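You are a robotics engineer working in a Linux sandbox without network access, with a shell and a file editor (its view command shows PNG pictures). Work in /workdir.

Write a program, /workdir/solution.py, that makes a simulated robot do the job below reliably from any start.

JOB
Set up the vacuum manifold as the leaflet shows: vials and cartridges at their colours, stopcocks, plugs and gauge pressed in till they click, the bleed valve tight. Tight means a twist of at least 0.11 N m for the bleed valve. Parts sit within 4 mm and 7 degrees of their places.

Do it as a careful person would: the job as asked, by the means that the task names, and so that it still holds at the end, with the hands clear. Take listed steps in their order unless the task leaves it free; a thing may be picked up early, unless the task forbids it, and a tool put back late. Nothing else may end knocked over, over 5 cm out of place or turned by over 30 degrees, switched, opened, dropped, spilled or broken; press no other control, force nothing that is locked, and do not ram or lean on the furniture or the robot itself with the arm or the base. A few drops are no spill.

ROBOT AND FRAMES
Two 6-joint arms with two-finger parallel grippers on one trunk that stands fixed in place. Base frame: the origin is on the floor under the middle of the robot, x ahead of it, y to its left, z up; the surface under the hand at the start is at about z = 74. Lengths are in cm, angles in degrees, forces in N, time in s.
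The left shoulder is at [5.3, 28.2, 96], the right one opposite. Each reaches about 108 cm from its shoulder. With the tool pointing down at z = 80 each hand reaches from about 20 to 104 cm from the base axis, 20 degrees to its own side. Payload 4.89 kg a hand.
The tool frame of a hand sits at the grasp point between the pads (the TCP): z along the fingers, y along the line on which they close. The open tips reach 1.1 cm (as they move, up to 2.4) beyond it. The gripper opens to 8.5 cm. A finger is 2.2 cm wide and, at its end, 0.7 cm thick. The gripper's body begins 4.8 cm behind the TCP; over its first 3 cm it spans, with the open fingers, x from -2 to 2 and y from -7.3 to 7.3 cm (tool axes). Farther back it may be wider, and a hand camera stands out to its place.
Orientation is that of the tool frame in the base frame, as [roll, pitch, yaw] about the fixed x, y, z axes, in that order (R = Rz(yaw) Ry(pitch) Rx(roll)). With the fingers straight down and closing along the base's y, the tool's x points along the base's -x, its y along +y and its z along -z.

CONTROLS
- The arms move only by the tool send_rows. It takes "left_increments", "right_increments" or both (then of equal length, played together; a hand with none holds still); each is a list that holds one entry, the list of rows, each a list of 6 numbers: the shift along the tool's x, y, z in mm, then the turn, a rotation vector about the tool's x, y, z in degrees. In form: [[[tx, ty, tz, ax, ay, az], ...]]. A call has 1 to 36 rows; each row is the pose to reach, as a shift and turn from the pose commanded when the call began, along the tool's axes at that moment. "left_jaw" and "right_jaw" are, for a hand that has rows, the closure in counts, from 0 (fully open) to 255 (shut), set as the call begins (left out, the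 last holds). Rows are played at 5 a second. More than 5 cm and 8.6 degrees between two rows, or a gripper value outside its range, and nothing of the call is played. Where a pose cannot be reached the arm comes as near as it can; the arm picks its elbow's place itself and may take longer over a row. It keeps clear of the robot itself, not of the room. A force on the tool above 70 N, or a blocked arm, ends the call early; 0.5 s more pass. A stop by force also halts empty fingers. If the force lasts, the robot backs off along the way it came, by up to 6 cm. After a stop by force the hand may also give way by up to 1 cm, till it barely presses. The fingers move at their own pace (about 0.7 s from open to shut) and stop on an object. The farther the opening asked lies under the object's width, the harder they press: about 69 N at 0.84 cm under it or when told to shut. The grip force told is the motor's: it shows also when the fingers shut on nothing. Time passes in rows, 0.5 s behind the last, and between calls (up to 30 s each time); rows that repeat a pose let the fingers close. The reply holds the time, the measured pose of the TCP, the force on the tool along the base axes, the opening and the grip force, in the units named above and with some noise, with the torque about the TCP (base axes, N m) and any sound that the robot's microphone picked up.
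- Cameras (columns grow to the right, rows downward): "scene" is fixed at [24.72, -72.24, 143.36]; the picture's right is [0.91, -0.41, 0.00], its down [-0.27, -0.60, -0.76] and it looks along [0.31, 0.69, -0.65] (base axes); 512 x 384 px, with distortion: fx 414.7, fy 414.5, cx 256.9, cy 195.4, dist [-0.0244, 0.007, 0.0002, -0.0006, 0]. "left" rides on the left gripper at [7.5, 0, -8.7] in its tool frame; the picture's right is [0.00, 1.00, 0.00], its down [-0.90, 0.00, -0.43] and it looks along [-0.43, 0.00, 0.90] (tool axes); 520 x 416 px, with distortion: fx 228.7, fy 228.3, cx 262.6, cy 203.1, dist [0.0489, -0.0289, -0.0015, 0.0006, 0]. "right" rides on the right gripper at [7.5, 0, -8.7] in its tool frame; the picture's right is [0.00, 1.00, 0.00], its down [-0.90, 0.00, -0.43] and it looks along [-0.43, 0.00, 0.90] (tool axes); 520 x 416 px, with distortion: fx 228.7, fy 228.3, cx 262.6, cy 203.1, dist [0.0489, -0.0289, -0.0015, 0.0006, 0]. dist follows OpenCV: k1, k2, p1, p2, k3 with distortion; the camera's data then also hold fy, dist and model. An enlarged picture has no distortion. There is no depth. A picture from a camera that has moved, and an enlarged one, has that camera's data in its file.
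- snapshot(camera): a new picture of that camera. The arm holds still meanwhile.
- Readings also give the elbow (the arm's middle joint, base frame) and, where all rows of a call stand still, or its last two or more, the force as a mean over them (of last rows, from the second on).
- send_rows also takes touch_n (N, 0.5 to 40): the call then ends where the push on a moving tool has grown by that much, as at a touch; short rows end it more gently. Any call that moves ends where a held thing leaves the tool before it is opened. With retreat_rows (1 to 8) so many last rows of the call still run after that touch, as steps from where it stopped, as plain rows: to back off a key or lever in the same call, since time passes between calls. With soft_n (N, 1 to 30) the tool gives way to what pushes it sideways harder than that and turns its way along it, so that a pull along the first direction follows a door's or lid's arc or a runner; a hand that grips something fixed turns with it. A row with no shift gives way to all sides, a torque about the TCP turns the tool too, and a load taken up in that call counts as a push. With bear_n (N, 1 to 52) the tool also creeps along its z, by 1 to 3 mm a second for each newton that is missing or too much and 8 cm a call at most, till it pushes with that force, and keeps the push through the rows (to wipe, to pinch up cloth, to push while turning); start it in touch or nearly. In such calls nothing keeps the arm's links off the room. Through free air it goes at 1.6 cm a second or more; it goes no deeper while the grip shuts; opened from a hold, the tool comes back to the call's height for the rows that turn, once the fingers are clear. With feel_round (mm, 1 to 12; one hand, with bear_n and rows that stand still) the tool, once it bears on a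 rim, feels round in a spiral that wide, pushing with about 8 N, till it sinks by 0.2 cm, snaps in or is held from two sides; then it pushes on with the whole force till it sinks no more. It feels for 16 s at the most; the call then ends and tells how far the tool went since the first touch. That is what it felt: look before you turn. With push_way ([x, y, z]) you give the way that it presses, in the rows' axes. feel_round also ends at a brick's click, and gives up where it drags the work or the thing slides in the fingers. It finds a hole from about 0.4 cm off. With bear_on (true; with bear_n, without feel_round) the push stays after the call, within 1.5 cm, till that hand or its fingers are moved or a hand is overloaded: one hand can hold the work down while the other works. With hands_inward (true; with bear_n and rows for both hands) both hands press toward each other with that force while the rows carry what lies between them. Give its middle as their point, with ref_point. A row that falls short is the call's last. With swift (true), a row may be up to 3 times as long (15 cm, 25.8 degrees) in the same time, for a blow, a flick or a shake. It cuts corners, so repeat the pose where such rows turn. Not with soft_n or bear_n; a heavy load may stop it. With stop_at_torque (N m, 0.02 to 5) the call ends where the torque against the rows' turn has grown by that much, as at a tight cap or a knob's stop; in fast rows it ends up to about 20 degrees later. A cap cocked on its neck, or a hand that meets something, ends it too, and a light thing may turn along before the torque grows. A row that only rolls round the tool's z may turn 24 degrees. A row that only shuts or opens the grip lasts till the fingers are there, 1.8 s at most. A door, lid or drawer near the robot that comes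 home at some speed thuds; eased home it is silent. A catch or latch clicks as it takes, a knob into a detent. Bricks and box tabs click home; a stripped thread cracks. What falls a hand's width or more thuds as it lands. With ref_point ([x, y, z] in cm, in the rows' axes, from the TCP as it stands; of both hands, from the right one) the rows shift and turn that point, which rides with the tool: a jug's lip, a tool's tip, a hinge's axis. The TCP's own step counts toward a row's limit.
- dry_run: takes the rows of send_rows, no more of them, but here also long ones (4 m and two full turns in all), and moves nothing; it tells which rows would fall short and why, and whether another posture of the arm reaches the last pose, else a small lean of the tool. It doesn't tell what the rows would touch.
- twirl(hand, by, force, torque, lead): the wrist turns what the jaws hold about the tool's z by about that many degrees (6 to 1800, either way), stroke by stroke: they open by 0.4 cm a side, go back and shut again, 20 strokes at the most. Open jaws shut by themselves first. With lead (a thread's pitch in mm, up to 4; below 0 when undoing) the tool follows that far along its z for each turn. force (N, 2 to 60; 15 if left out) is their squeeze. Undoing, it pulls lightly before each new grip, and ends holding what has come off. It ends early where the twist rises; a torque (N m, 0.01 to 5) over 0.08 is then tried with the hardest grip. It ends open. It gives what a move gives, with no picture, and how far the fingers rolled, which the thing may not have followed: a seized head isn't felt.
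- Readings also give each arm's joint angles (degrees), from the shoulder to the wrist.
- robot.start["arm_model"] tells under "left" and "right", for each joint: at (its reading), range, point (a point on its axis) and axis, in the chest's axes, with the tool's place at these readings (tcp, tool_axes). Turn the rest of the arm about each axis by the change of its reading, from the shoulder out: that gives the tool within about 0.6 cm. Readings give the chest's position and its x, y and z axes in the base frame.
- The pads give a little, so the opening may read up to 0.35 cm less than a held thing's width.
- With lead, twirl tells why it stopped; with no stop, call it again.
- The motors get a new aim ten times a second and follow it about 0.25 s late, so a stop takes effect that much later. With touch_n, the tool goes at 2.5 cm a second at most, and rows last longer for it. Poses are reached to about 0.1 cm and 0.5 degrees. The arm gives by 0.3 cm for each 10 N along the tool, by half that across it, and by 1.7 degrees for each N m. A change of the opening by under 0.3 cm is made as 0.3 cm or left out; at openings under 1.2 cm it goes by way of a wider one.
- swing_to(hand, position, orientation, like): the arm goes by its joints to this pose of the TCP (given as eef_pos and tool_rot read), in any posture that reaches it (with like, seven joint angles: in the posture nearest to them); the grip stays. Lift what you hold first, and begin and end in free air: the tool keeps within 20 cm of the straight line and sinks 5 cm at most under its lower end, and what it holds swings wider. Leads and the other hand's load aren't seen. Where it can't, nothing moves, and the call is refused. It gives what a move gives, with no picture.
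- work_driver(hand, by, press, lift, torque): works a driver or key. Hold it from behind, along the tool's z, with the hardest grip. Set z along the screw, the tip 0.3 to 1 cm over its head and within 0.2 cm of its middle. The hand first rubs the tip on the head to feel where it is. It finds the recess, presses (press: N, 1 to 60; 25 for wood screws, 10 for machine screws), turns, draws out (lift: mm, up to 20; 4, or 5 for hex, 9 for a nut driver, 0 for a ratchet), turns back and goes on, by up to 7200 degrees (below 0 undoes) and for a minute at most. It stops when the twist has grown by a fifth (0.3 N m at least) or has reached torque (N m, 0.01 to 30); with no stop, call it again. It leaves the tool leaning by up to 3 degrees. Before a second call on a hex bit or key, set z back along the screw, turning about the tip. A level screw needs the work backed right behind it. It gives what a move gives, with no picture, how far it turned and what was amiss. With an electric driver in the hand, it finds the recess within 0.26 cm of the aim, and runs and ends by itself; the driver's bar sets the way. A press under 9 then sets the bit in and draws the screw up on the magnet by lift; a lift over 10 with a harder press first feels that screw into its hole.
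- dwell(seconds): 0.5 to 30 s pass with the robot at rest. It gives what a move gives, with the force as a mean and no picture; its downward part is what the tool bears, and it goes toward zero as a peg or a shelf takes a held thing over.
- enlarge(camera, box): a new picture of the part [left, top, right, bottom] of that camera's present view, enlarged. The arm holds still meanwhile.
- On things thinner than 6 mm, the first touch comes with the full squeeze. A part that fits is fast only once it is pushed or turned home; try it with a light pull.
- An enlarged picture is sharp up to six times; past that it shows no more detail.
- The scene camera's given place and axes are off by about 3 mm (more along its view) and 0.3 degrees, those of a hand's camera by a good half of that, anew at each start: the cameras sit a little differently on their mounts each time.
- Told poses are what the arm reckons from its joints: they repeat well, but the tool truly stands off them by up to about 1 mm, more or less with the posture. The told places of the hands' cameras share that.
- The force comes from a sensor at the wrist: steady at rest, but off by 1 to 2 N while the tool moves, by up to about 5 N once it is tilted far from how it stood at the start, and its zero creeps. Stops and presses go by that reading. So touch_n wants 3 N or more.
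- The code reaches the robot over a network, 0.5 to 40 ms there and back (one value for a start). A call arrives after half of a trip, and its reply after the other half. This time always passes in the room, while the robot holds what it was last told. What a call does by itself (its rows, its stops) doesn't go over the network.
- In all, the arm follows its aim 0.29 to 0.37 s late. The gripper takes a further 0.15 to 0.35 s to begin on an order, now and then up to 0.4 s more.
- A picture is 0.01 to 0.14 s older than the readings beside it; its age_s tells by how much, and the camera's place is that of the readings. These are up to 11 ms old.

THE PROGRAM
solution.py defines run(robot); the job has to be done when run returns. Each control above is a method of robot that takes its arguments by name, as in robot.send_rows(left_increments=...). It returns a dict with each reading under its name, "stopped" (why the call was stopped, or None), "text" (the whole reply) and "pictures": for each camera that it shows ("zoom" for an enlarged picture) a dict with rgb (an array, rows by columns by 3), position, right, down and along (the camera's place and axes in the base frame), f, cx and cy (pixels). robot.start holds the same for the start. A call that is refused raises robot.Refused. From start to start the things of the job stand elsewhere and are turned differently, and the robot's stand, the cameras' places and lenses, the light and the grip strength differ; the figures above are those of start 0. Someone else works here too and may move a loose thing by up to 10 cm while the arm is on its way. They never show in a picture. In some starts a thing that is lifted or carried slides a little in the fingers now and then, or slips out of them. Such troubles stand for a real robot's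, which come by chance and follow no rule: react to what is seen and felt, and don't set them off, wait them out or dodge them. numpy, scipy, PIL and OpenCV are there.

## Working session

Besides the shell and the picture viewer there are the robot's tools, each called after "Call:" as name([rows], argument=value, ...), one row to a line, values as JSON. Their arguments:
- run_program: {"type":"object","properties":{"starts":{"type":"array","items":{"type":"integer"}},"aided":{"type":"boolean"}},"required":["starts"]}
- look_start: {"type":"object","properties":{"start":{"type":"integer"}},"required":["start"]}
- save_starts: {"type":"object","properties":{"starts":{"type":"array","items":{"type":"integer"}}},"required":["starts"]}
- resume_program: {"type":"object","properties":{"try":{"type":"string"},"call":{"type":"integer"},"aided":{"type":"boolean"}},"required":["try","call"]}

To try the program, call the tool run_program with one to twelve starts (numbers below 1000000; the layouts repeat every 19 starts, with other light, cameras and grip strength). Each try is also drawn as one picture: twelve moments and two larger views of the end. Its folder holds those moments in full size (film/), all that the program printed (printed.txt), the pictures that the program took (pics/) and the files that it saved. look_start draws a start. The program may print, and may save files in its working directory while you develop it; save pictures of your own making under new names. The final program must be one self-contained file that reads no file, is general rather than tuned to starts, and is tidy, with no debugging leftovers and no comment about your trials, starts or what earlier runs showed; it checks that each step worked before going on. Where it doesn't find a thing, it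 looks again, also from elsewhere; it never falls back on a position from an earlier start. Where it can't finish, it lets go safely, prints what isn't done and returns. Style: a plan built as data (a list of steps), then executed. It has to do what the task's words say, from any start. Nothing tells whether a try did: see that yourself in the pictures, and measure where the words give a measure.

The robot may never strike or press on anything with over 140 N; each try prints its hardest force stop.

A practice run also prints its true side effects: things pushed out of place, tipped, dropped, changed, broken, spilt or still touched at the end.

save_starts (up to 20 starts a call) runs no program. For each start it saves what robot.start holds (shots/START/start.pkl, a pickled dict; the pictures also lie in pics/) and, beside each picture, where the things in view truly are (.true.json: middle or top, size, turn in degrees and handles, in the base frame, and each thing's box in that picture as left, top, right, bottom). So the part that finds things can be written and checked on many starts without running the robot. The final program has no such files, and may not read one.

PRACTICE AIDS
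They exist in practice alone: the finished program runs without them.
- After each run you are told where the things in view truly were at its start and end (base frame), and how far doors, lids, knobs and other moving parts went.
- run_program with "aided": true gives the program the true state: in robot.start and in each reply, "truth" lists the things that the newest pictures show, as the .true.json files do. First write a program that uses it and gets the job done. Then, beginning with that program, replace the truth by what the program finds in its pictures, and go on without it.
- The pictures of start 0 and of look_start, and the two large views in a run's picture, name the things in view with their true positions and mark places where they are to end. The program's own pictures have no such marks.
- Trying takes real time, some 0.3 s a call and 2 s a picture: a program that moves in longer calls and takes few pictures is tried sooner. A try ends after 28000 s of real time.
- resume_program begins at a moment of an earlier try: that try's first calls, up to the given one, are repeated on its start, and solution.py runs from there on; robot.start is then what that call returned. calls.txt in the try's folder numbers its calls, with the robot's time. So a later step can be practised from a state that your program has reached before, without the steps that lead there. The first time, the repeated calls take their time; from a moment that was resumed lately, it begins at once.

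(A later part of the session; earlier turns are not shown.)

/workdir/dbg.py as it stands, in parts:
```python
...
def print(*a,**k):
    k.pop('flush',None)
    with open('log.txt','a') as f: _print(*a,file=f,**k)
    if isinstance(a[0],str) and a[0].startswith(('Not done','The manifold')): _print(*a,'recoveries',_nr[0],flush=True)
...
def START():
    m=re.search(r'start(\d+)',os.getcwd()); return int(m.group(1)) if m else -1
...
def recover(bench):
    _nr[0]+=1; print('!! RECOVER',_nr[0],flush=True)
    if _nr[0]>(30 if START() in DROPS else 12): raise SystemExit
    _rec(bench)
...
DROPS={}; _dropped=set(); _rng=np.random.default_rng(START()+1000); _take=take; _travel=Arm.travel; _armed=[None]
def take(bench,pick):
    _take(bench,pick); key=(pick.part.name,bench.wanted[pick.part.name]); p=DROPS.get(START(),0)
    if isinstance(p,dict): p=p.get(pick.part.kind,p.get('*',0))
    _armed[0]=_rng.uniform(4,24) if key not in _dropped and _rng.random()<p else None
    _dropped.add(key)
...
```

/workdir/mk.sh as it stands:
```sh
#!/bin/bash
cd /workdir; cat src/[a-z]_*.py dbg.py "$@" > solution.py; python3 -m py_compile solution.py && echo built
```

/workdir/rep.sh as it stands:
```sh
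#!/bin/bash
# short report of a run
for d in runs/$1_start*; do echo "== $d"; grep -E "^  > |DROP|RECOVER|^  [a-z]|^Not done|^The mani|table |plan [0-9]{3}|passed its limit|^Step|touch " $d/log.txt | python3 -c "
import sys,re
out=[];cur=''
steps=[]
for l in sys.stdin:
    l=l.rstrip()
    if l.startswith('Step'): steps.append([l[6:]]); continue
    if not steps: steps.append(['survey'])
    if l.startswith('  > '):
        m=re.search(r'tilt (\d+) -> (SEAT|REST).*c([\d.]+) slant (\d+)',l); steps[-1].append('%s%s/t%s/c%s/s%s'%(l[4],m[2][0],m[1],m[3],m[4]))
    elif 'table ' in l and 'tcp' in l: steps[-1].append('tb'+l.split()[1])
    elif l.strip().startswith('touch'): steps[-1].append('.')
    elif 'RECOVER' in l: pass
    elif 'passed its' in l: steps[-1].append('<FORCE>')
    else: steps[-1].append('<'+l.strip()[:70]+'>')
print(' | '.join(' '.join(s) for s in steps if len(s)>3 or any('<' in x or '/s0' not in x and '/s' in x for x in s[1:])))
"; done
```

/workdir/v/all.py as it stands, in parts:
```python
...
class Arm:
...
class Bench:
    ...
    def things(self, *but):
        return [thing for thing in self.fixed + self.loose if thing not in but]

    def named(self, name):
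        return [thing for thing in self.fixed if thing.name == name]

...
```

```bash
cd /workdir; sed -i 's/_rng.uniform(4,24)/_rng.uniform(2,18)/' dbg.py; cat >> dbg.py <<'E'
_persist=persist
def persist(bench,action,*a):
    if START() not in DROPS or not a: return _persist(bench,action,*a)
    if not bench.named(a[0].base): return True
    troubles=0; last=None
    for _ in range(16):
        try:
            if action(bench,*a): return True
        except (Trouble,bench.robot.Refused) as t:
            print(f'  {t}'); troubles+=1
            if str(t).startswith(('no ','there is no')):
                with open(f'fail{_nr[0]}.pkl','wb') as f: pickle.dump(dict(things=[(x.name,x.pose.R,x.pose.p) for x in bench.things()],loose=[x in bench.loose for x in bench.things()],step=a[0].label,npic=_np[0],mount={s:(r.mount.R,r.mount.p,r.balance) for s,r in bench.arms.items()}),f)
                troubles+=2
            recover(bench)
            if troubles>=6: break
    print('  FAILED',a[0].label); return True
_np=[0]; _pic=Arm.picture
def picture(self,box): _np[0]+=1; return _pic(self,box)
Arm.picture=picture
E
cat > v/cfg.py <<'E'
for s in (10,11,15,16,18): DROPS[s]=1; SUB[s]=('valve','gauge','carrier','vial','lid')
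E
sed -i 's/|DROP|/|DROP|FAILED|/' rep.sh; ./mk.sh v/cfg.py
```

```text
built
```

Call:
run_program(starts=[10,11,15,18], aided=true)

```text
start 10: the program ran to its end; ended at 923 s after 393 calls; force stops 0; side effects: none; picture: runs/020_start10/film.png
truly, at the start (base frame, cm): vial carrier middle [40.6, 29.8, 78.3], turned -91.0 degrees; manifold lid middle [42.1, -5.9, 76.2], turned 80.0 degrees; red-banded vial middle [50.7, 25.8, 78.2], turned -94.0 degrees; red-banded cartridge middle [61.9, 28.3, 78.5], turned -90.0 degrees; yellow-banded vial middle [51.3, 34.6, 78.2], turned -94.0 degrees; yellow-banded cartridge middle [67.4, 3.8, 77.7], turned -145.0 degrees; green-banded vial middle [50.4, 21.5, 78.2], turned -94.0 degrees; green-banded cartridge middle [68.8, 20.5, 77.7], turned -32.0 degrees; blue-banded vial middle [51.0, 30.2, 78.2], turned -94.0 degrees; blue-banded cartridge middle [65.5, 12.8, 77.7], turned 31.0 degrees; luer stopcock middle [53.9, -23.9, 74.6], turned -114.0 degrees; luer stopcock middle [54.9, -36.3, 74.8], turned -32.0 degrees; luer stopcock middle [51.5, -38.2, 77.2], turned -90.0 degrees; luer stopcock middle [58.8, -46.3, 74.6], turned -153.0 degrees; blanking plug middle [42.4, -40.6, 74.7], turned 112.0 degrees; blanking plug middle [35.3, -39.6, 74.7], turned 96.0 degrees
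truly, at the end (base frame, cm): vial carrier middle [35.6, 25.1, 75.7], turned -95.0 degrees; manifold lid middle [55.3, -2.5, 85.4], turned 90.0 degrees; red-banded vial middle [50.7, 25.8, 78.2], turned -94.0 degrees; red-banded cartridge middle [61.9, 28.3, 78.5], turned -90.0 degrees; yellow-banded vial middle [51.3, 34.6, 78.2], turned -94.0 degrees; yellow-banded cartridge middle [67.4, 3.8, 77.7], turned -145.0 degrees; green-banded vial middle [50.4, 21.5, 78.2], turned -98.0 degrees; green-banded cartridge middle [68.8, 20.5, 77.7], turned -32.0 degrees; blue-banded vial middle [51.0, 30.2, 78.2], turned -94.0 degrees; blue-banded cartridge middle [65.5, 12.8, 77.7], turned 31.0 degrees; luer stopcock middle [53.9, -23.9, 74.6], turned -114.0 degrees; luer stopcock middle [55.4, -40.9, 74.6], turned 51.0 degrees; luer stopcock middle [51.5, -38.2, 77.2], turned -90.0 degrees; luer stopcock middle [58.8, -46.3, 74.6], turned -153.0 degrees; blanking plug middle [42.4, -40.6, 74.7], turned 112.0 degrees; blanking plug middle [35.3, -39.6, 74.7], turned 96.0 degrees
Not done: carrier, blue vial, green vial, yellow vial, red vial recoveries 7

start 11: the program ran to its end; ended at 1636 s after 962 calls; force stops 0; side effects: none; picture: runs/020_start11/film.png
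truly, at the start (base frame, cm): vial carrier middle [48.3, 25.9, 78.3], turned 91.0 degrees; manifold lid middle [52.8, -1.7, 76.2], turned -88.0 degrees; red-banded vial middle [57.7, 27.0, 78.2], turned -104.0 degrees; red-banded cartridge middle [70.0, 31.3, 78.5], turned -95.0 degrees; yellow-banded vial middle [59.8, 35.5, 78.2], turned -104.0 degrees; yellow-banded cartridge middle [77.2, 0.8, 77.7], turned 93.0 degrees; green-banded vial middle [56.6, 22.7, 78.2], turned -104.0 degrees; green-banded cartridge middle [77.0, 35.7, 77.7], turned 41.0 degrees; blue-banded vial middle [58.8, 31.2, 78.2], turned -104.0 degrees; blue-banded cartridge middle [70.6, 15.0, 77.7], turned -27.0 degrees; luer stopcock middle [61.5, -29.4, 77.2], turned -90.0 degrees; luer stopcock middle [61.5, -33.8, 77.2], turned -90.0 degrees; luer stopcock middle [53.9, -41.7, 74.6], turned 174.0 degrees; luer stopcock middle [71.8, -53.9, 74.6], turned -18.0 degrees; blanking plug middle [52.6, -20.6, 74.7], turned 36.0 degrees; blanking plug middle [46.9, -39.7, 74.7], turned -179.0 degrees
truly, at the end (base frame, cm): vial carrier middle [65.3, -2.6, 79.3], turned 90.0 degrees; manifold lid middle [65.4, -2.5, 85.4], turned -90.0 degrees; red-banded vial middle [65.4, 3.8, 79.2], turned 167.0 degrees; red-banded cartridge middle [70.0, 31.3, 78.5], turned -95.0 degrees; yellow-banded vial middle [65.3, 0.6, 79.2], turned -153.0 degrees; yellow-banded cartridge middle [77.2, 0.8, 77.7], turned 93.0 degrees; green-banded vial middle [65.3, -5.7, 79.2], turned 26.0 degrees; green-banded cartridge middle [77.0, 35.7, 77.7], turned 41.0 degrees; blue-banded vial middle [65.3, -9.0, 79.2], turned 155.0 degrees; blue-banded cartridge middle [70.6, 15.0, 77.7], turned -27.0 degrees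; luer stopcock middle [61.5, -29.4, 77.2], turned -90.0 degrees; luer stopcock middle [61.5, -33.8, 77.2], turned -90.0 degrees; luer stopcock middle [53.9, -41.7, 74.6], turned 174.0 degrees; luer stopcock middle [71.8, -53.9, 74.6], turned -18.0 degrees; blanking plug middle [52.6, -20.6, 74.7], turned 36.0 degrees; blanking plug middle [46.9, -39.7, 74.7], turned -179.0 degrees
Not done: bleed valve recoveries 11

start 15: the program ran to its end; ended at 1430 s after 750 calls; force stops 0; side effects: none; picture: runs/020_start15/film.png
truly, at the start (base frame, cm): vial carrier middle [39.6, 18.7, 78.3], turned -84.0 degrees; manifold lid middle [40.8, -8.9, 76.2], turned -83.0 degrees; red-banded vial middle [49.1, 17.6, 78.2], turned -97.0 degrees; red-banded cartridge middle [69.8, 19.9, 77.7], turned -48.0 degrees; yellow-banded vial middle [50.3, 26.3, 78.2], turned -97.0 degrees; yellow-banded cartridge middle [63.8, 3.6, 77.7], turned -102.0 degrees; green-banded vial middle [48.6, 13.2, 78.2], turned -97.0 degrees; green-banded cartridge middle [65.4, 28.5, 77.7], turned -98.0 degrees; blue-banded vial middle [49.7, 22.0, 78.2], turned -97.0 degrees; blue-banded cartridge middle [59.2, 19.4, 78.5], turned -87.0 degrees; luer stopcock middle [54.1, -29.2, 74.6], turned 45.0 degrees; luer stopcock middle [51.5, -38.8, 77.2], turned -90.0 degrees; luer stopcock middle [56.1, -43.3, 74.6], turned 146.0 degrees; luer stopcock middle [42.0, -56.0, 74.6], turned -86.0 degrees; blanking plug middle [44.3, -27.7, 74.7], turned 176.0 degrees; blanking plug middle [37.3, -28.4, 74.7], turned 29.0 degrees
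truly, at the end (base frame, cm): vial carrier middle [55.3, -7.6, 79.3], turned -90.0 degrees; manifold lid middle [55.3, -7.6, 85.4], turned -90.0 degrees; red-banded vial middle [55.3, -1.1, 79.2], turned -173.0 degrees; red-banded cartridge middle [69.8, 19.9, 77.7], turned -48.0 degrees; yellow-banded vial middle [55.3, -4.4, 79.2], turned -165.0 degrees; yellow-banded cartridge middle [63.8, 3.6, 77.7], turned -102.0 degrees; green-banded vial middle [55.3, -10.8, 79.2], turned -96.0 degrees; green-banded cartridge middle [65.4, 28.5, 77.7], turned -98.0 degrees; blue-banded vial middle [55.3, -14.0, 79.2], turned -82.0 degrees; blue-banded cartridge middle [59.2, 19.4, 78.5], turned -87.0 degrees; luer stopcock middle [48.0, -29.3, 74.6], turned 99.0 degrees; luer stopcock middle [51.5, -38.8, 77.2], turned -90.0 degrees; luer stopcock middle [55.5, -47.1, 74.6], turned 158.0 degrees; luer stopcock middle [42.0, -56.0, 74.6], turned -86.0 degrees; blanking plug middle [44.3, -27.7, 74.7], turned 176.0 degrees; blanking plug middle [37.3, -28.4, 74.7], turned 29.0 degrees
The manifold is set up. recoveries 10

start 18: the program ran to its end; ended at 1092 s after 470 calls; force stops 0; side effects: none; picture: runs/020_start18/film.png
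truly, at the start (base frame, cm): vial carrier middle [43.8, 20.3, 78.3], turned -89.0 degrees; manifold lid middle [46.2, -10.5, 76.2], turned -102.0 degrees; red-banded vial middle [55.6, 20.6, 78.2], turned -95.0 degrees; red-banded cartridge middle [74.0, 27.3, 77.7], turned 119.0 degrees; yellow-banded vial middle [56.4, 29.3, 78.2], turned -95.0 degrees; yellow-banded cartridge middle [71.4, 3.2, 77.7], turned -139.0 degrees; green-banded vial middle [55.3, 16.2, 78.2], turned -95.0 degrees; green-banded cartridge middle [68.6, 32.9, 74.9], turned 88.0 degrees; blue-banded vial middle [56.0, 24.9, 78.2], turned -95.0 degrees; blue-banded cartridge middle [65.0, 9.9, 75.6], turned 7.0 degrees; luer stopcock middle [60.3, -35.2, 74.6], turned 121.0 degrees; luer stopcock middle [41.9, -44.9, 74.6], turned -152.0 degrees; luer stopcock middle [49.8, -47.8, 74.6], turned 95.0 degrees; luer stopcock middle [58.8, -58.5, 74.6], turned 166.0 degrees; blanking plug middle [41.1, -32.8, 74.7], turned -90.0 degrees; blanking plug middle [52.8, -34.9, 74.7], turned -5.0 degrees
truly, at the end (base frame, cm): vial carrier middle [52.0, 14.0, 77.9], turned -100.0 degrees; manifold lid middle [50.4, -9.1, 76.3], turned -95.0 degrees; red-banded vial middle [55.7, 20.6, 78.2], turned -95.0 degrees; red-banded cartridge middle [74.0, 27.3, 77.7], turned 119.0 degrees; yellow-banded vial middle [56.5, 29.4, 78.2], turned -94.0 degrees; yellow-banded cartridge middle [71.4, 3.2, 77.7], turned -139.0 degrees; green-banded vial middle [55.4, 16.2, 78.2], turned -95.0 degrees; green-banded cartridge middle [68.6, 32.9, 74.9], turned 88.0 degrees; blue-banded vial middle [56.1, 25.0, 78.2], turned -94.0 degrees; blue-banded cartridge middle [65.0, 9.9, 75.6], turned 7.0 degrees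; luer stopcock middle [60.3, -35.2, 74.6], turned 121.0 degrees; luer stopcock middle [41.9, -44.9, 74.6], turned -152.0 degrees; luer stopcock middle [49.8, -47.8, 74.6], turned 95.0 degrees; luer stopcock middle [58.8, -58.5, 74.6], turned 166.0 degrees; blanking plug middle [41.1, -32.8, 74.7], turned -90.0 degrees; blanking plug middle [52.8, -34.9, 74.7], turned -5.0 degrees
Not done: carrier, blue vial, green vial, yellow vial, red vial, lid recoveries 11
```

```bash
cd /workdir; ls; wc -l src/*.py dbg.py; cat rep.sh; cat mk.sh; cat v/cfg.py; ./rep.sh 020
```

```text
__pycache__
dbg.py
dev.py
dv.py
ed.py
exp.py
explib.py
mk.sh
mont.py
nt.py
ortho.py
pics
rep.sh
runs
shots
solution.py
src
src_ctx3
src_ctx4
src_ctx5
src_ctx6
start0
sv
t_a17.py
t_a25.py
t_a25b.py
t_big.py
t_big2.py
t_body.py
t_body2.py
t_cal.py
t_cal2.py
t_dim.py
t_dim2.py
t_dis.py
t_dis2.py
t_dis3.py
t_dis4.py
t_fall.py
t_fing.py
t_fp.py
t_fuzz.py
t_g.py
t_g6.py
t_g7.py
t_h1.py
t_leaf.py
t_mount.py
t_plan.py
t_prof.py
t_rim.py
t_run.py
t_small.py
t_tank.py
t_w2.py
t_why.py
t_x.py
tr.py
tri.py
tune.py
v
x1.py
x2.py
x3.py
xlib.py
   363 src/a_shapes.py
   175 src/b_vision.py
   301 src/c_search.py
   266 src/d_arm.py
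   201 src/e_bench.py
   171 src/f_grasp.py
   147 src/g_moves.py
   271 src/h_skills.py
   189 src/i_plan.py
    99 dbg.py
  2183 total
#!/bin/bash
# short report of a run
for d in runs/$1_start*; do echo "== $d"; grep -E "^  > |DROP|FAILED|RECOVER|^  [a-z]|^Not done|^The mani|table |plan [0-9]{3}|passed its limit|^Step|touch " $d/log.txt | python3 -c "
import sys,re
out=[];cur=''
steps=[]
for l in sys.stdin:
    l=l.rstrip()
    if l.startswith('Step'): steps.append([l[6:]]); continue
    if not steps: steps.append(['survey'])
    if l.startswith('  > '):
        m=re.search(r'tilt (\d+) -> (SEAT|REST).*c([\d.]+) slant (\d+)',l); steps[-1].append('%s%s/t%s/c%s/s%s'%(l[4],m[2][0],m[1],m[3],m[4]))
    elif 'table ' in l and 'tcp' in l: steps[-1].append('tb'+l.split()[1])
    elif l.strip().startswith('touch'): steps[-1].append('.')
    elif 'RECOVER' in l: pass
    elif 'passed its' in l: steps[-1].append('<FORCE>')
    else: steps[-1].append('<'+l.strip()[:70]+'>')
print(' | '.join(' '.join(s) for s in steps if len(s)>3 or any('<' in x or '/s0' not in x and '/s' in x for x in s[1:])))
"; done
#!/bin/bash
cd /workdir; cat src/[a-z]_*.py dbg.py "$@" > solution.py; python3 -m py_compile solution.py && echo built
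for s in (10,11,15,16,18): DROPS[s]=1; SUB[s]=('valve','gauge','carrier','vial','lid')
== runs/020_start10
bleed valve rS/t0/c0.1/s0 <DROP valve [ 60.16 -21.4   86.65]> <the valve slipped out of the fingers> rR/t180/c1.3/s150 . rS/t59/c0.3/s30 . | gauge rS/t0/c0.1/s0 <DROP gauge [ 65.83 -24.24  83.22]> <the gauge slipped out of the fingers> rS/t90/c1.2/s66 . | carrier lS/t0/c0.1/s0 <DROP carrier [44.88 25.7  91.14]> <the carrier slipped out of the fingers> <there is no way to take the carrier> <there is no way to take the carrier> <FAILED carrier> | lid rS/t0/c0.0/s0 <DROP lid [40.15 -5.34 87.43]> <the lid slipped out of the fingers> rS/t0/c0.0/s0 <the lid slipped out of the fingers> rS/t0/c0.1/s0 . <Not done: carrier, blue vial, green vial, yellow vial, red vial>
== runs/020_start11
bleed valve rS/t0/c0.1/s0 <DROP valve [ 64.71 -21.81  82.44]> <the valve slipped out of the fingers> <no valve is found> <no valve is found> <FAILED bleed valve> | gauge rS/t0/c0.1/s0 <DROP gauge [ 71.41 -37.06  82.17]> <the gauge slipped out of the fingers> rR/t180/c1.4/s130 tb-0.30 . rS/t93/c0.5/s54 . | carrier lS/t0/c0.1/s0 <the carrier slipped out of the fingers> lS/t0/c0.0/s0 <DROP carrier [48.31 25.94 89.31]> <the carrier slipped out of the fingers> lS/t0/c0.1/s0 . | blue vial lS/t0/c0.1/s0 <DROP blue vial [61.13 27.8  94.28]> <the blue vial slipped out of the fingers> lR/t90/c1.2/s90 tb-0.56 . lR/t90/c3.7/s66 tb-0.22 . lS/t0/c0.1/s0 . | green vial lS/t0/c0.8/s0 <DROP green vial [58.05 20.62 88.96]> <the green vial slipped out of the fingers> lR/t90/c1.4/s90 . lR/t90/c3.1/s42 tb-0.19 . lS/t0/c0.8/s0 . | yellow vial lS/t0/c0.5/s0 <DROP yellow vial [59.89 35.5  87.95]> <the yellow vial slipped out of the fingers> lS/t0/c0.5/s0 . | red vial lS/t0/c0.8/s0 <DROP red vial [57.64 26.9  93.73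]> <the red vial slipped out of the fingers> lS/t1/c0.8/s0 . | lid lS/t0/c0.0/s0 <DROP lid [55.08 -2.51 87.81]> <the lid slipped out of the fingers> lS/t2/c0.0/s0 . <Not done: bleed valve>
== runs/020_start15
bleed valve rS/t0/c0.1/s0 <DROP valve [ 58.91 -26.18  86.63]> <the valve slipped out of the fingers> rR/t88/c2.2/s88 . rS/t87/c0.8/s54 tb-0.25 . | gauge rS/t0/c0.1/s0 <DROP gauge [ 68.78 -33.26  82.31]> <the gauge slipped out of the fingers> rS/t90/c1.6/s66 . . . . . . | carrier lS/t0/c0.0/s0 <the carrier is no longer where it was> lS/t0/c0.1/s0 <DROP carrier [38.73 27.02 85.79]> <the carrier slipped out of the fingers> lS/t0/c0.0/s0 <the carrier slipped out of the fingers> lS/t0/c0.1/s0 . | blue vial lS/t0/c0.1/s0 <DROP blue vial [52.82 16.37 89.62]> <the blue vial slipped out of the fingers> lS/t0/c0.1/s0 . | green vial lS/t0/c0.7/s0 <DROP green vial [48.52 13.14 87.93]> <the green vial slipped out of the fingers> lS/t0/c0.8/s0 . | yellow vial lS/t0/c0.4/s0 <DROP yellow vial [50.17 26.44 85.03]> <the yellow vial slipped out of the fingers> lS/t0/c0.4/s0 . | red vial lS/t0/c0.7/s0 <DROP red vial [49.73 16.56 93.88]> <the red vial slipped out of the fingers> lS/t0/c0.8/s0 . | lid rS/t0/c0.0/s0 <DROP lid [45.72 -8.2  87.81]> <the lid slipped out of the fingers> rS/t2/c0.1/s0 . <The manifold is set up.>
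== runs/020_start18
bleed valve rS/t0/c0.1/s0 <DROP valve [ 69.83 -34.21  82.13]> <the valve slipped out of the fingers> rS/t85/c0.6/s42 tb-0.26 . | gauge rS/t0/c0.1/s0 <DROP gauge [ 72.98 -35.9   82.87]> <the gauge slipped out of the fingers> rR/t180/c1.6/s130 tb-0.10 . rS/t94/c0.8/s66 . | carrier lS/t0/c0.0/s0 <DROP carrier [47.38 17.22 90.57]> <the carrier slipped out of the fingers> <there is no way to take the carrier> <there is no way to take the carrier> <FAILED carrier> | lid rS/t0/c0.1/s0 <DROP lid [48.63 -9.91 87.5 ]> <the lid slipped out of the fingers> rS/t2/c0.1/s0 <the right arm finds no free way> rS/t3/c0.0/s0 <the right arm finds no free way> rS/t3/c0.1/s0 <the right arm finds no free way> rS/t3/c0.1/s0 <the right arm finds no free way> rS/t3/c0.2/s0 <the right arm finds no free way> <FAILED lid> <Not done: carrier, blue vial, green vial, yellow vial, red vial, lid>
```

```bash
cd /workdir; cat src/a_*.py
```

```text
"""Sets up the vacuum manifold with two arms, by the leaflet's steps.

Things are found by fitting the outlines of simple shape models to pictures of
the hand cameras. Lengths are in cm, angles in degrees, forces in N.
"""
import functools
import itertools
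from collections import namedtuple

import cv2
import numpy as np
from scipy import ndimage
from scipy.spatial.transform import Rotation

# ---------------------------------------------------------------- geometry

X, Y, Z = np.eye(3)
TABLE = 74.0


def unit(v):
    v = np.asarray(v, float)
    return v / np.maximum(np.linalg.norm(v, axis=-1, keepdims=True), 1e-9)


def turn(axis, degrees):
    return Rotation.from_rotvec(unit(axis) * np.radians(degrees)).as_matrix()


def angle(a, b):
    return float(np.degrees(np.arccos(np.clip(unit(a) @ unit(b), -1, 1))))


def heading(v):
    return float(np.degrees(np.arctan2(v[1], v[0])))


def wrap(degrees):
    return (degrees + 180) % 360 - 180


def swing(a, b):
    """The smallest rotation that takes direction a to direction b."""
    axis = np.cross(unit(a), unit(b))
    if np.linalg.norm(axis) < 1e-8:
        axis = np.cross(a, X if abs(a[0]) < 0.9 else Y)
    return turn(axis, angle(a, b))


class Pose:
    """A rigid placement: rotation R and origin p."""

    def __init__(self, R=None, p=(0, 0, 0)):
        self.R = np.eye(3) if R is None else np.asarray(R, float)
        self.p = np.asarray(p, float)

    def __matmul__(self, other):
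        return Pose(self.R @ other.R, self.R @ other.p + self.p)

    def __call__(self, points):
        return np.asarray(points, float) @ self.R.T + self.p

    def local(self, points):
        return (np.asarray(points, float) - self.p) @ self.R

    def inverse(self):
        return Pose(self.R.T, -self.R.T @ self.p)

    def moved(self, shift):
        return Pose(self.R, self.p + shift)

    def turned(self, R, about):
        return Pose(R @ self.R, R @ (self.p - about) + about)

    def toward(self, other, share):
        spin = Rotation.from_matrix(self.R.T @ other.R).as_rotvec()
        return Pose(self.R @ Rotation.from_rotvec(spin * share).as_matrix(),
                    self.p + (other.p - self.p) * share)

    def apart(self, other):
        """Distance and angle to another pose."""
        spin = Rotation.from_matrix(self.R.T @ other.R).magnitude()
        return float(np.linalg.norm(other.p - self.p)), float(np.degrees(spin))


# ------------------------------------------------------------ shape models

COLOURS = ("red", "yellow", "green", "blue")
HUES = {"red": (358, 13), "orange": (24, 12), "yellow": (49, 12), "green": (133, 30), "blue": (224, 20)}
PAINTS = ("any", "light", "dark", "colour") + tuple(HUES)

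# Paint says how a piece stands out from what is around it; None: it is not looked for.
Box = namedtuple("Box", "x y z paint")
Rod = namedtuple("Rod", "r z paint at", defaults=((0, 0),))
Band = namedtuple("Band", "r z paint at", defaults=((0, 0),))
Disc = namedtuple("Disc", "r z paint at facing", defaults=((0, 0), Z))
Patch = namedtuple("Patch", "x y z paint facing", defaults=(Z,))


def span(half, middle=0.0):
    return middle - half, middle + half


class Shape:
    """Boxes and upright rods, with bands, discs and patches painted on them."""

    def __init__(self, pieces, step=0.25, face=None):
        self.pieces, self.step, self.face = pieces, step, face
        boxes = [p for p in pieces if isinstance(p, Box)]
        rods = [p for p in pieces if isinstance(p, Rod)]
        self.boxes = np.array([[b.x, b.y, b.z] for b in boxes], float).reshape(-1, 3, 2)
        self.rods = np.array([[*r.at, r.r, *r.z] for r in rods], float).reshape(-1, 5)
        x, y, r, z0, z1 = self.rods.T
        ends = np.vstack([self.boxes[:, :, 0], self.boxes[:, :, 1], np.c_[x - r, y - r, z0], np.c_[x + r, y + r, z1]])
        self.low, self.high = ends.min(0), ends.max(0)
        self.middle = (self.low + self.high) / 2
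        self.reach = np.linalg.norm(self.high - self.low) / 2
        self.sided = [p for p in pieces if isinstance(p, (Rod, Band)) and p.paint]
        self.holes = [p for p in pieces if isinstance(p, Disc) and p.paint == "dark"]
        self.edges = self._edges()
        cores = [np.linspace([*r.at, r.z[0] + 0.1], [*r.at, r.z[1] - 0.1], 4) for r in rods if r.z[1] - r.z[0] > 0.5]
        cores += [np.linspace(np.mean(b[:3], 1) - Y * np.ptp(b.y) * 0.45, np.mean(b[:3], 1) + Y * np.ptp(b.y) * 0.45, 9) for b in boxes]
        self.core = np.vstack(cores)
        self.hull = self.skin(0.3 if self.reach < 5 else 1.2)

    def _edges(self):
        """Points on the edges: place, tangent, the two faces' normals, paint and length."""
        rows = []

        def add(points, tangent, face_a, face_b, paint, length, mark):
            n = len(points)
            columns = [np.broadcast_to(c, (n, 3)) for c in (points, tangent, face_a, face_b)]
            rows.append(np.column_stack(columns + [np.tile([PAINTS.index(paint), length / n, mark], (n, 1))]))

        def line(a, b, face_a, face_b, paint, mark=0):
            length = np.linalg.norm(b - a)
            n = max(2, round(length / self.step))
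            add(a + np.outer((np.arange(n) + 0.5) / n, b - a), unit(b - a), face_a, face_b, paint, length, mark)

        def circle(piece, z, face, mark):
            n = max(12, round(2 * np.pi * piece.r / min(self.step, 0.3)))
            a = np.arange(n) * 2 * np.pi / n
            out = np.c_[np.cos(a), np.sin(a), np.zeros(n)]
            faces = (face, out) if isinstance(piece, Disc) else (out, face)
            add(out * piece.r + [*piece.at, z], np.cross(Z, out), *faces, piece.paint, 2 * np.pi * piece.r, mark)

        for piece in self.pieces:
            if piece.paint is None:
                continue
            if isinstance(piece, Disc):
                circle(piece, piece.z, piece.facing, 1)
            elif isinstance(piece, (Rod, Band)):
                for z, face in zip(piece.z, (-Z, Z)):
                    circle(piece, z, face, int(isinstance(piece, Band)))
            elif isinstance(piece, Patch):
                (x0, x1), (y0, y1) = piece.x, piece.y
                corners = np.array([[x0, y0, piece.z], [x1, y0, piece.z], [x1, y1, piece.z], [x0, y1, piece.z]], float)
                for i, out in enumerate((-Y, X, Y, -X)):
                    line(corners[i], corners[(i + 1) % 4], piece.facing, out, piece.paint, 1)
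            else:
                limits = np.array(piece[:3], float)
                for k, s, t in itertools.product(range(3), (0, 1), (0, 1)):
                    i, j = (k + 1) % 3, (k + 2) % 3
                    ends = np.zeros((2, 3))
                    ends[:, k], ends[:, i], ends[:, j] = limits[k], limits[i, s], limits[j, t]
                    line(*ends, np.eye(3)[i] * (2 * s - 1), np.eye(3)[j] * (2 * t - 1), piece.paint)
        return np.vstack(rows) if rows else np.zeros((0, 15))

    def outline(self, eye):
        """The edges seen from eye, as rows of place, tangent, outward direction, paint and length."""
        e = self.edges
        sight = unit(eye - e[:, :3])
        facing, sees_b = (sight * e[:, 6:9]).sum(1), (sight * e[:, 9:12]).sum(1) > 0
        mark = e[:, 14] > 0
        outward = e[:, 9:12] + e[:, 6:9] * ~mark[:, None]
        lengths = e[:, 13] * np.where(mark, np.minimum(facing / 0.3, 1), 1)
        raised = 0.2 * e[:, 6:9] * mark[:, None]
        rows = [np.c_[e[:, :6], outward, e[:, 12], lengths, raised][np.where(mark, facing > 0.08, (facing > 0) != sees_b)]]
        for piece in self.sided:
            dx, dy = eye[0] - piece.at[0], eye[1] - piece.at[1]
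            distance = np.hypot(dx, dy)
            if distance > piece.r * 1.05:
                length = piece.z[1] - piece.z[0]
                n = max(2, round(length / min(self.step, 0.3)))
                a = np.repeat(np.arctan2(dy, dx) + np.arccos(piece.r / distance) * np.array([-1, 1]), n)
                side = np.zeros((2 * n, 14))
                side[:, 6], side[:, 7], side[:, 5] = np.cos(a), np.sin(a), 1
                side[:, :2] = side[:, 6:8] * piece.r + piece.at
                side[:, 2] = np.tile(piece.z[0] + (np.arange(n) + 0.5) * length / n, 2)
                side[:, 9:11] = PAINTS.index(piece.paint), length / n
                rows.append(side)
        rows = np.vstack(rows)
        return rows[~self.hides(rows[:, :3] + rows[:, 11:], eye, -0.04)]

    def hides(self, points, eye, grow=0.0):
        """Which points the shape, grown by so much, hides from eye."""
        ray = eye - points
        ray = np.where(np.abs(ray) < 1e-9, 1e-9, ray)[:, None]
        start = points[:, None]
        a = (self.boxes[:, :, 0] - grow - start) / ray
        b = (self.boxes[:, :, 1] + grow - start) / ray
        enter, leave = np.minimum(a, b).max(2), np.maximum(a, b).min(2)
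        hidden = ((enter < leave) & (leave > 0) & (enter < 1)).any(1)
        if len(self.rods):
            off = start[..., :2] - self.rods[:, :2]
            flat = (ray[..., :2] ** 2).sum(2)
            nearest = -(off * ray[..., :2]).sum(2) / flat
            inside = nearest ** 2 - ((off ** 2).sum(2) - (self.rods[:, 2] + grow) ** 2) / flat
            half = np.sqrt(np.maximum(inside, 0))
            a = (self.rods[:, 3] - grow - start[..., 2]) / ray[..., 2]
            b = (self.rods[:, 4] + grow - start[..., 2]) / ray[..., 2]
            enter = np.maximum(nearest - half, np.minimum(a, b))
            leave = np.minimum(nearest + half, np.maximum(a, b))
            hidden |= ((enter < leave) & (leave > 0) & (enter < 1)).any(1)
        return hidden

    def distance(self, points):
        """The signed distance of points from the shape."""
        points = points[:, None]
        box = np.maximum(self.boxes[:, :, 0] - points, points - self.boxes[:, :, 1])
        radial = np.linalg.norm(points[..., :2] - self.rods[:, :2], axis=2) - self.rods[:, 2]
        rod = np.stack([radial, np.maximum(self.rods[:, 3] - points[..., 2], points[..., 2] - self.rods[:, 4])], 2)
        solid = np.hstack([np.linalg.norm(np.maximum(d, 0), axis=2) + np.minimum(d.max(2), 0) for d in (box, rod)]).min(1)
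        for hole in self.holes:
            inside = hole.r + 0.1 - np.linalg.norm(points[:, 0, :2] - hole.at, axis=1)
            solid = np.maximum(solid, np.minimum(inside, points[:, 0, 2]))
        return solid

    def skin(self, step):
        """Points all over the surface."""
        def spaced(low, high):
            return np.linspace(low, high, max(2, int(np.ceil((high - low) / step)) + 1))

        points = []
        for limits in self.boxes:
            grid = np.stack(np.meshgrid(*[spaced(*pair) for pair in limits]), 3).reshape(-1, 3)
            points.append(grid[((grid == limits[:, 0]) | (grid == limits[:, 1])).any(1)])
        for x, y, r, z0, z1 in self.rods:
            a = np.linspace(0, 2 * np.pi, max(8, int(2 * np.pi * r / step)), endpoint=False)
            points += [np.c_[x + r * np.cos(a), y + r * np.sin(a), np.full(len(a), z)] for z in spaced(z0, z1)]
        return np.vstack(points)


PITCH = 3.2
LEAFLET_LEAN, LEAFLET_FOOT = 31, 0.75
SLOTS = (-2 * PITCH, -PITCH, PITCH, 2 * PITCH)
END_SLOTS = (-3 * PITCH, 3 * PITCH)
PLATE_TOP, TANK_TOP = 0.98, 10.0
VALVE_PORT, GAUGE_PORT = np.array([-2.8, -16.7, 5.0]), np.array([2.8, -16.7, 5.0])
LID_UNDERSIDE, LID_TOP, LID_PORT = 0.8, 1.68, 2.3
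CARRIER_FLOOR, CARRIER_TOP = 0.38, 4.18


def tank_shape(tank_x=3.6, tank_y=12.2, wall=0.6, plate_x=5.22, plate_y0=-19.07, plate_y1=13.02, plate_z=PLATE_TOP,
               block_x=4.58, block_y=-16.7, block_w=1.69, block_z=4.4, port_x=2.8, port_z=5.0, port_r=0.92,
               hole_r=0.42, patch_x=-3.81, patch_y=1.2):
    pieces = [Box(span(plate_x), (plate_y0, plate_y1), (0, plate_z), None), Patch(span(plate_x), (plate_y0, plate_y1), plate_z, "light"),
              Box(span(block_x), span(block_w, block_y), (plate_z, block_z), "blue"),
              Box(span(0.5), (block_y, -tank_y), (2.2, 3.2), None)]
    for s in (-1, 1):
        pieces += [Box(span(wall / 2, s * (tank_x - wall / 2)), span(tank_y), (plate_z, TANK_TOP), None),
                   Box(span(tank_x), span(wall / 2, s * (tank_y - wall / 2)), (plate_z, TANK_TOP), None),
                   Rod(port_r, (block_z, port_z), None, (s * port_x, block_y)),
                   Disc(port_r, port_z, "light", (s * port_x, block_y))]
    pieces += [Patch((-plate_x, patch_x), span(patch_y, y), plate_z, "colour") for y in SLOTS]
    return Shape(pieces, 0.3, Patch(span(block_x), span(block_w, block_y), block_z, "blue"))


def lid_shape(x=3.9, y=12.5, z0=LID_UNDERSIDE, z1=LID_TOP, port_z=LID_PORT, port_r=0.7, hole_r=0.26, hole_z=1.9, knob_r=0.85, knob_z=4.3):
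    pieces = [Box(span(x), span(y), (z0, z1), None), Patch(span(x), span(y), z1, "light"),
              Box(span(2.9), span(11.4), (0, z0), None), Rod(knob_r, (z1, knob_z), "blue")]
    for at in SLOTS + END_SLOTS:
        pieces += [Rod(port_r, (z1, port_z), "any", (0, at))]
    return Shape(pieces, 0.6, pieces[1])


def carrier_shape(x=2.85, y=11.45, z=CARRIER_FLOOR, top_x=1.8, top_y=8.5, top_z=CARRIER_TOP, hole_r=0.97, knob_r=0.68, knob_z=8.6):
    pieces = [Box(span(x), span(y), (0, z), None), Patch(span(x), span(y), z, "light"), Patch(span(x), span(y), 0, "light", -Z),
              Box(span(top_x), span(top_y), (z, top_z), None), Patch(span(top_x), span(top_y), top_z, "any"),
              Rod(knob_r, (top_z, knob_z), "blue")]
    return Shape(pieces + [Disc(hole_r, top_z, "dark", (0, at)) for at in SLOTS], 0.6, pieces[1])


def rack_shape(holes, pitch, y, top, hole_r, x=2.0, foot_x=2.79, foot_z=0.4, sheet=0.5):
    pieces = [Box(span(foot_x), span(y), (0, foot_z), None), Patch(span(foot_x), span(y), foot_z, "light"),
              Box(span(x), span(y), (top - sheet, top), None), Patch(span(x), span(y), top, "any")]
    pieces += [Box(span(x), span(0.2, s * (y - 0.2)), (foot_z, top - sheet), None) for s in (-1, 1)]
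    pieces += [Disc(hole_r, top, "dark", (0, (i - (holes - 1) / 2) * pitch)) for i in range(holes)]
    return Shape(pieces, 0.6, pieces[3])


def cartridge_shape(colour, tip=1.0, r=0.78, band0=3.52, band1=6.52, flange_r=1.01, top=7.3, packing=2.4, bore=0.65):
    return Shape([Rod(0.24, (0, tip), "light"), Rod(r, (tip, packing), "light"), Rod(r, (packing, top - 0.15), None),
                  Band(r + 0.01, (band0, band1), colour), Rod(flange_r, (top - 0.15, top), "light"), Disc(bore, top, "any")])


def vial_shape(colour, r=0.87, band0=4.38, band1=7.15, top=7.4, bore=0.72):
    return Shape([Rod(r, (0, top), None), Band(r + 0.01, (band0, band1), colour), Disc(r + 0.02, top, "light"), Disc(bore, top, "any")])


def stopcock_shape(stem=2.13, stem_r=0.25, r=0.65, top=4.7, lever_x=1.23, lever_y=0.26, lever0=2.42, lever1=4.06):
    return Shape([Rod(stem_r, (0, stem), "light"), Rod(r, (stem, top), "light"), Disc(r, top, "any"), Disc(0.26, top - 0.15, "any"),
                  Box((0.6, lever_x), span(lever_y), (lever0, lever1), "orange")], 0.2)


def plug_shape(stem=1.22, stem_r=0.25, r=0.69, top=3.2):
    return Shape([Rod(stem_r, (0, stem), "dark"), Rod(r, (stem, 3.03), "dark"), Rod(0.56, (3.03, top), None), Disc(0.56, top, "any")], 0.2)


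def gauge_shape(stem=1.4, stem_r=0.33, neck=2.45, neck_r=0.7, r=2.06, rim=4.1, top=4.27, dial_r=1.91):
    return Shape([Rod(stem_r, (0, stem), "any"), Rod(neck_r, (stem, neck), "any"), Rod(r, (neck, rim), "any"),
                  Rod(dial_r, (rim, top), None), Disc(dial_r, top, "light"), Disc(0.15, top, "any"), Disc(r, neck, "light", facing=-Z),
                  Disc(neck_r, stem, "any", facing=-Z), Disc(stem_r, 0, "any", facing=-Z)], 0.3)


def valve_shape(stem=1.0, stem_r=0.36, neck=1.78, neck_r=0.6, r=1.29, top=3.03):
    return Shape([Rod(stem_r, (0, stem), "any"), Rod(neck_r, (stem, neck), "any"), Rod(r, (neck, top), "red")], 0.2)


def leaflet_shape(y=21.0, z=29.7):
    sheet = Box((0, 0.3), span(y), (LEAFLET_FOOT, LEAFLET_FOOT + z), "light")
    return Shape([sheet, Box((0.02, 3), span(y - 0.1), (0, z), None)], 1.0, Patch((0.38, 0.39), span(y), 0.65, "light"))


SHAPES = {
    "leaflet": leaflet_shape(), "tank": tank_shape(), "lid": lid_shape(), "carrier": carrier_shape(),
    "vial rack": rack_shape(4, 4.4, 9.4, 3.6, 0.88), "cartridge rack": rack_shape(4, 4.4, 9.4, 1.78, 0.29),
    "stopcock rack": rack_shape(4, 4.4, 9.4, 2.97, 0.29), "plug rack": rack_shape(2, 4.4, 5.0, 1.98, 0.29),
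    "gauge rack": rack_shape(2, 6.5, 7.1, 2.2, 0.44),
    "stopcock": stopcock_shape(), "plug": plug_shape(), "gauge": gauge_shape(), "valve": valve_shape(),
    **{f"{c} cartridge": cartridge_shape(c) for c in COLOURS}, **{f"{c} vial": vial_shape(c) for c in COLOURS},
}


class Thing:
    """A shape at a pose. A small part's origin is its tip, and its z axis points to its head."""

    def __init__(self, name, pose, shape=None):
        self.name, self.pose, self.shape = name, pose, shape or SHAPES[name]
        self.kind = name.split()[-1]
        self.match = self.score = self.seen = 0.0
        self.looked_at_by, self.fast = None, False

    def at(self, pose):
        return Thing(self.name, pose, self.shape)

    @property
    def middle(self):
        return self.pose(self.shape.middle)

    @property
    def axis(self):
        return self.pose.R[:, 2]

    @property
    def bottom(self):
        return self.pose(self.shape.hull)[:, 2].min()

    def hides(self, points, eye, grow=0.0):
        return self.shape.hides(self.pose.local(points), self.pose.local(eye), grow)

    def distance(self, points):
        return self.shape.distance(self.pose.local(points))
```

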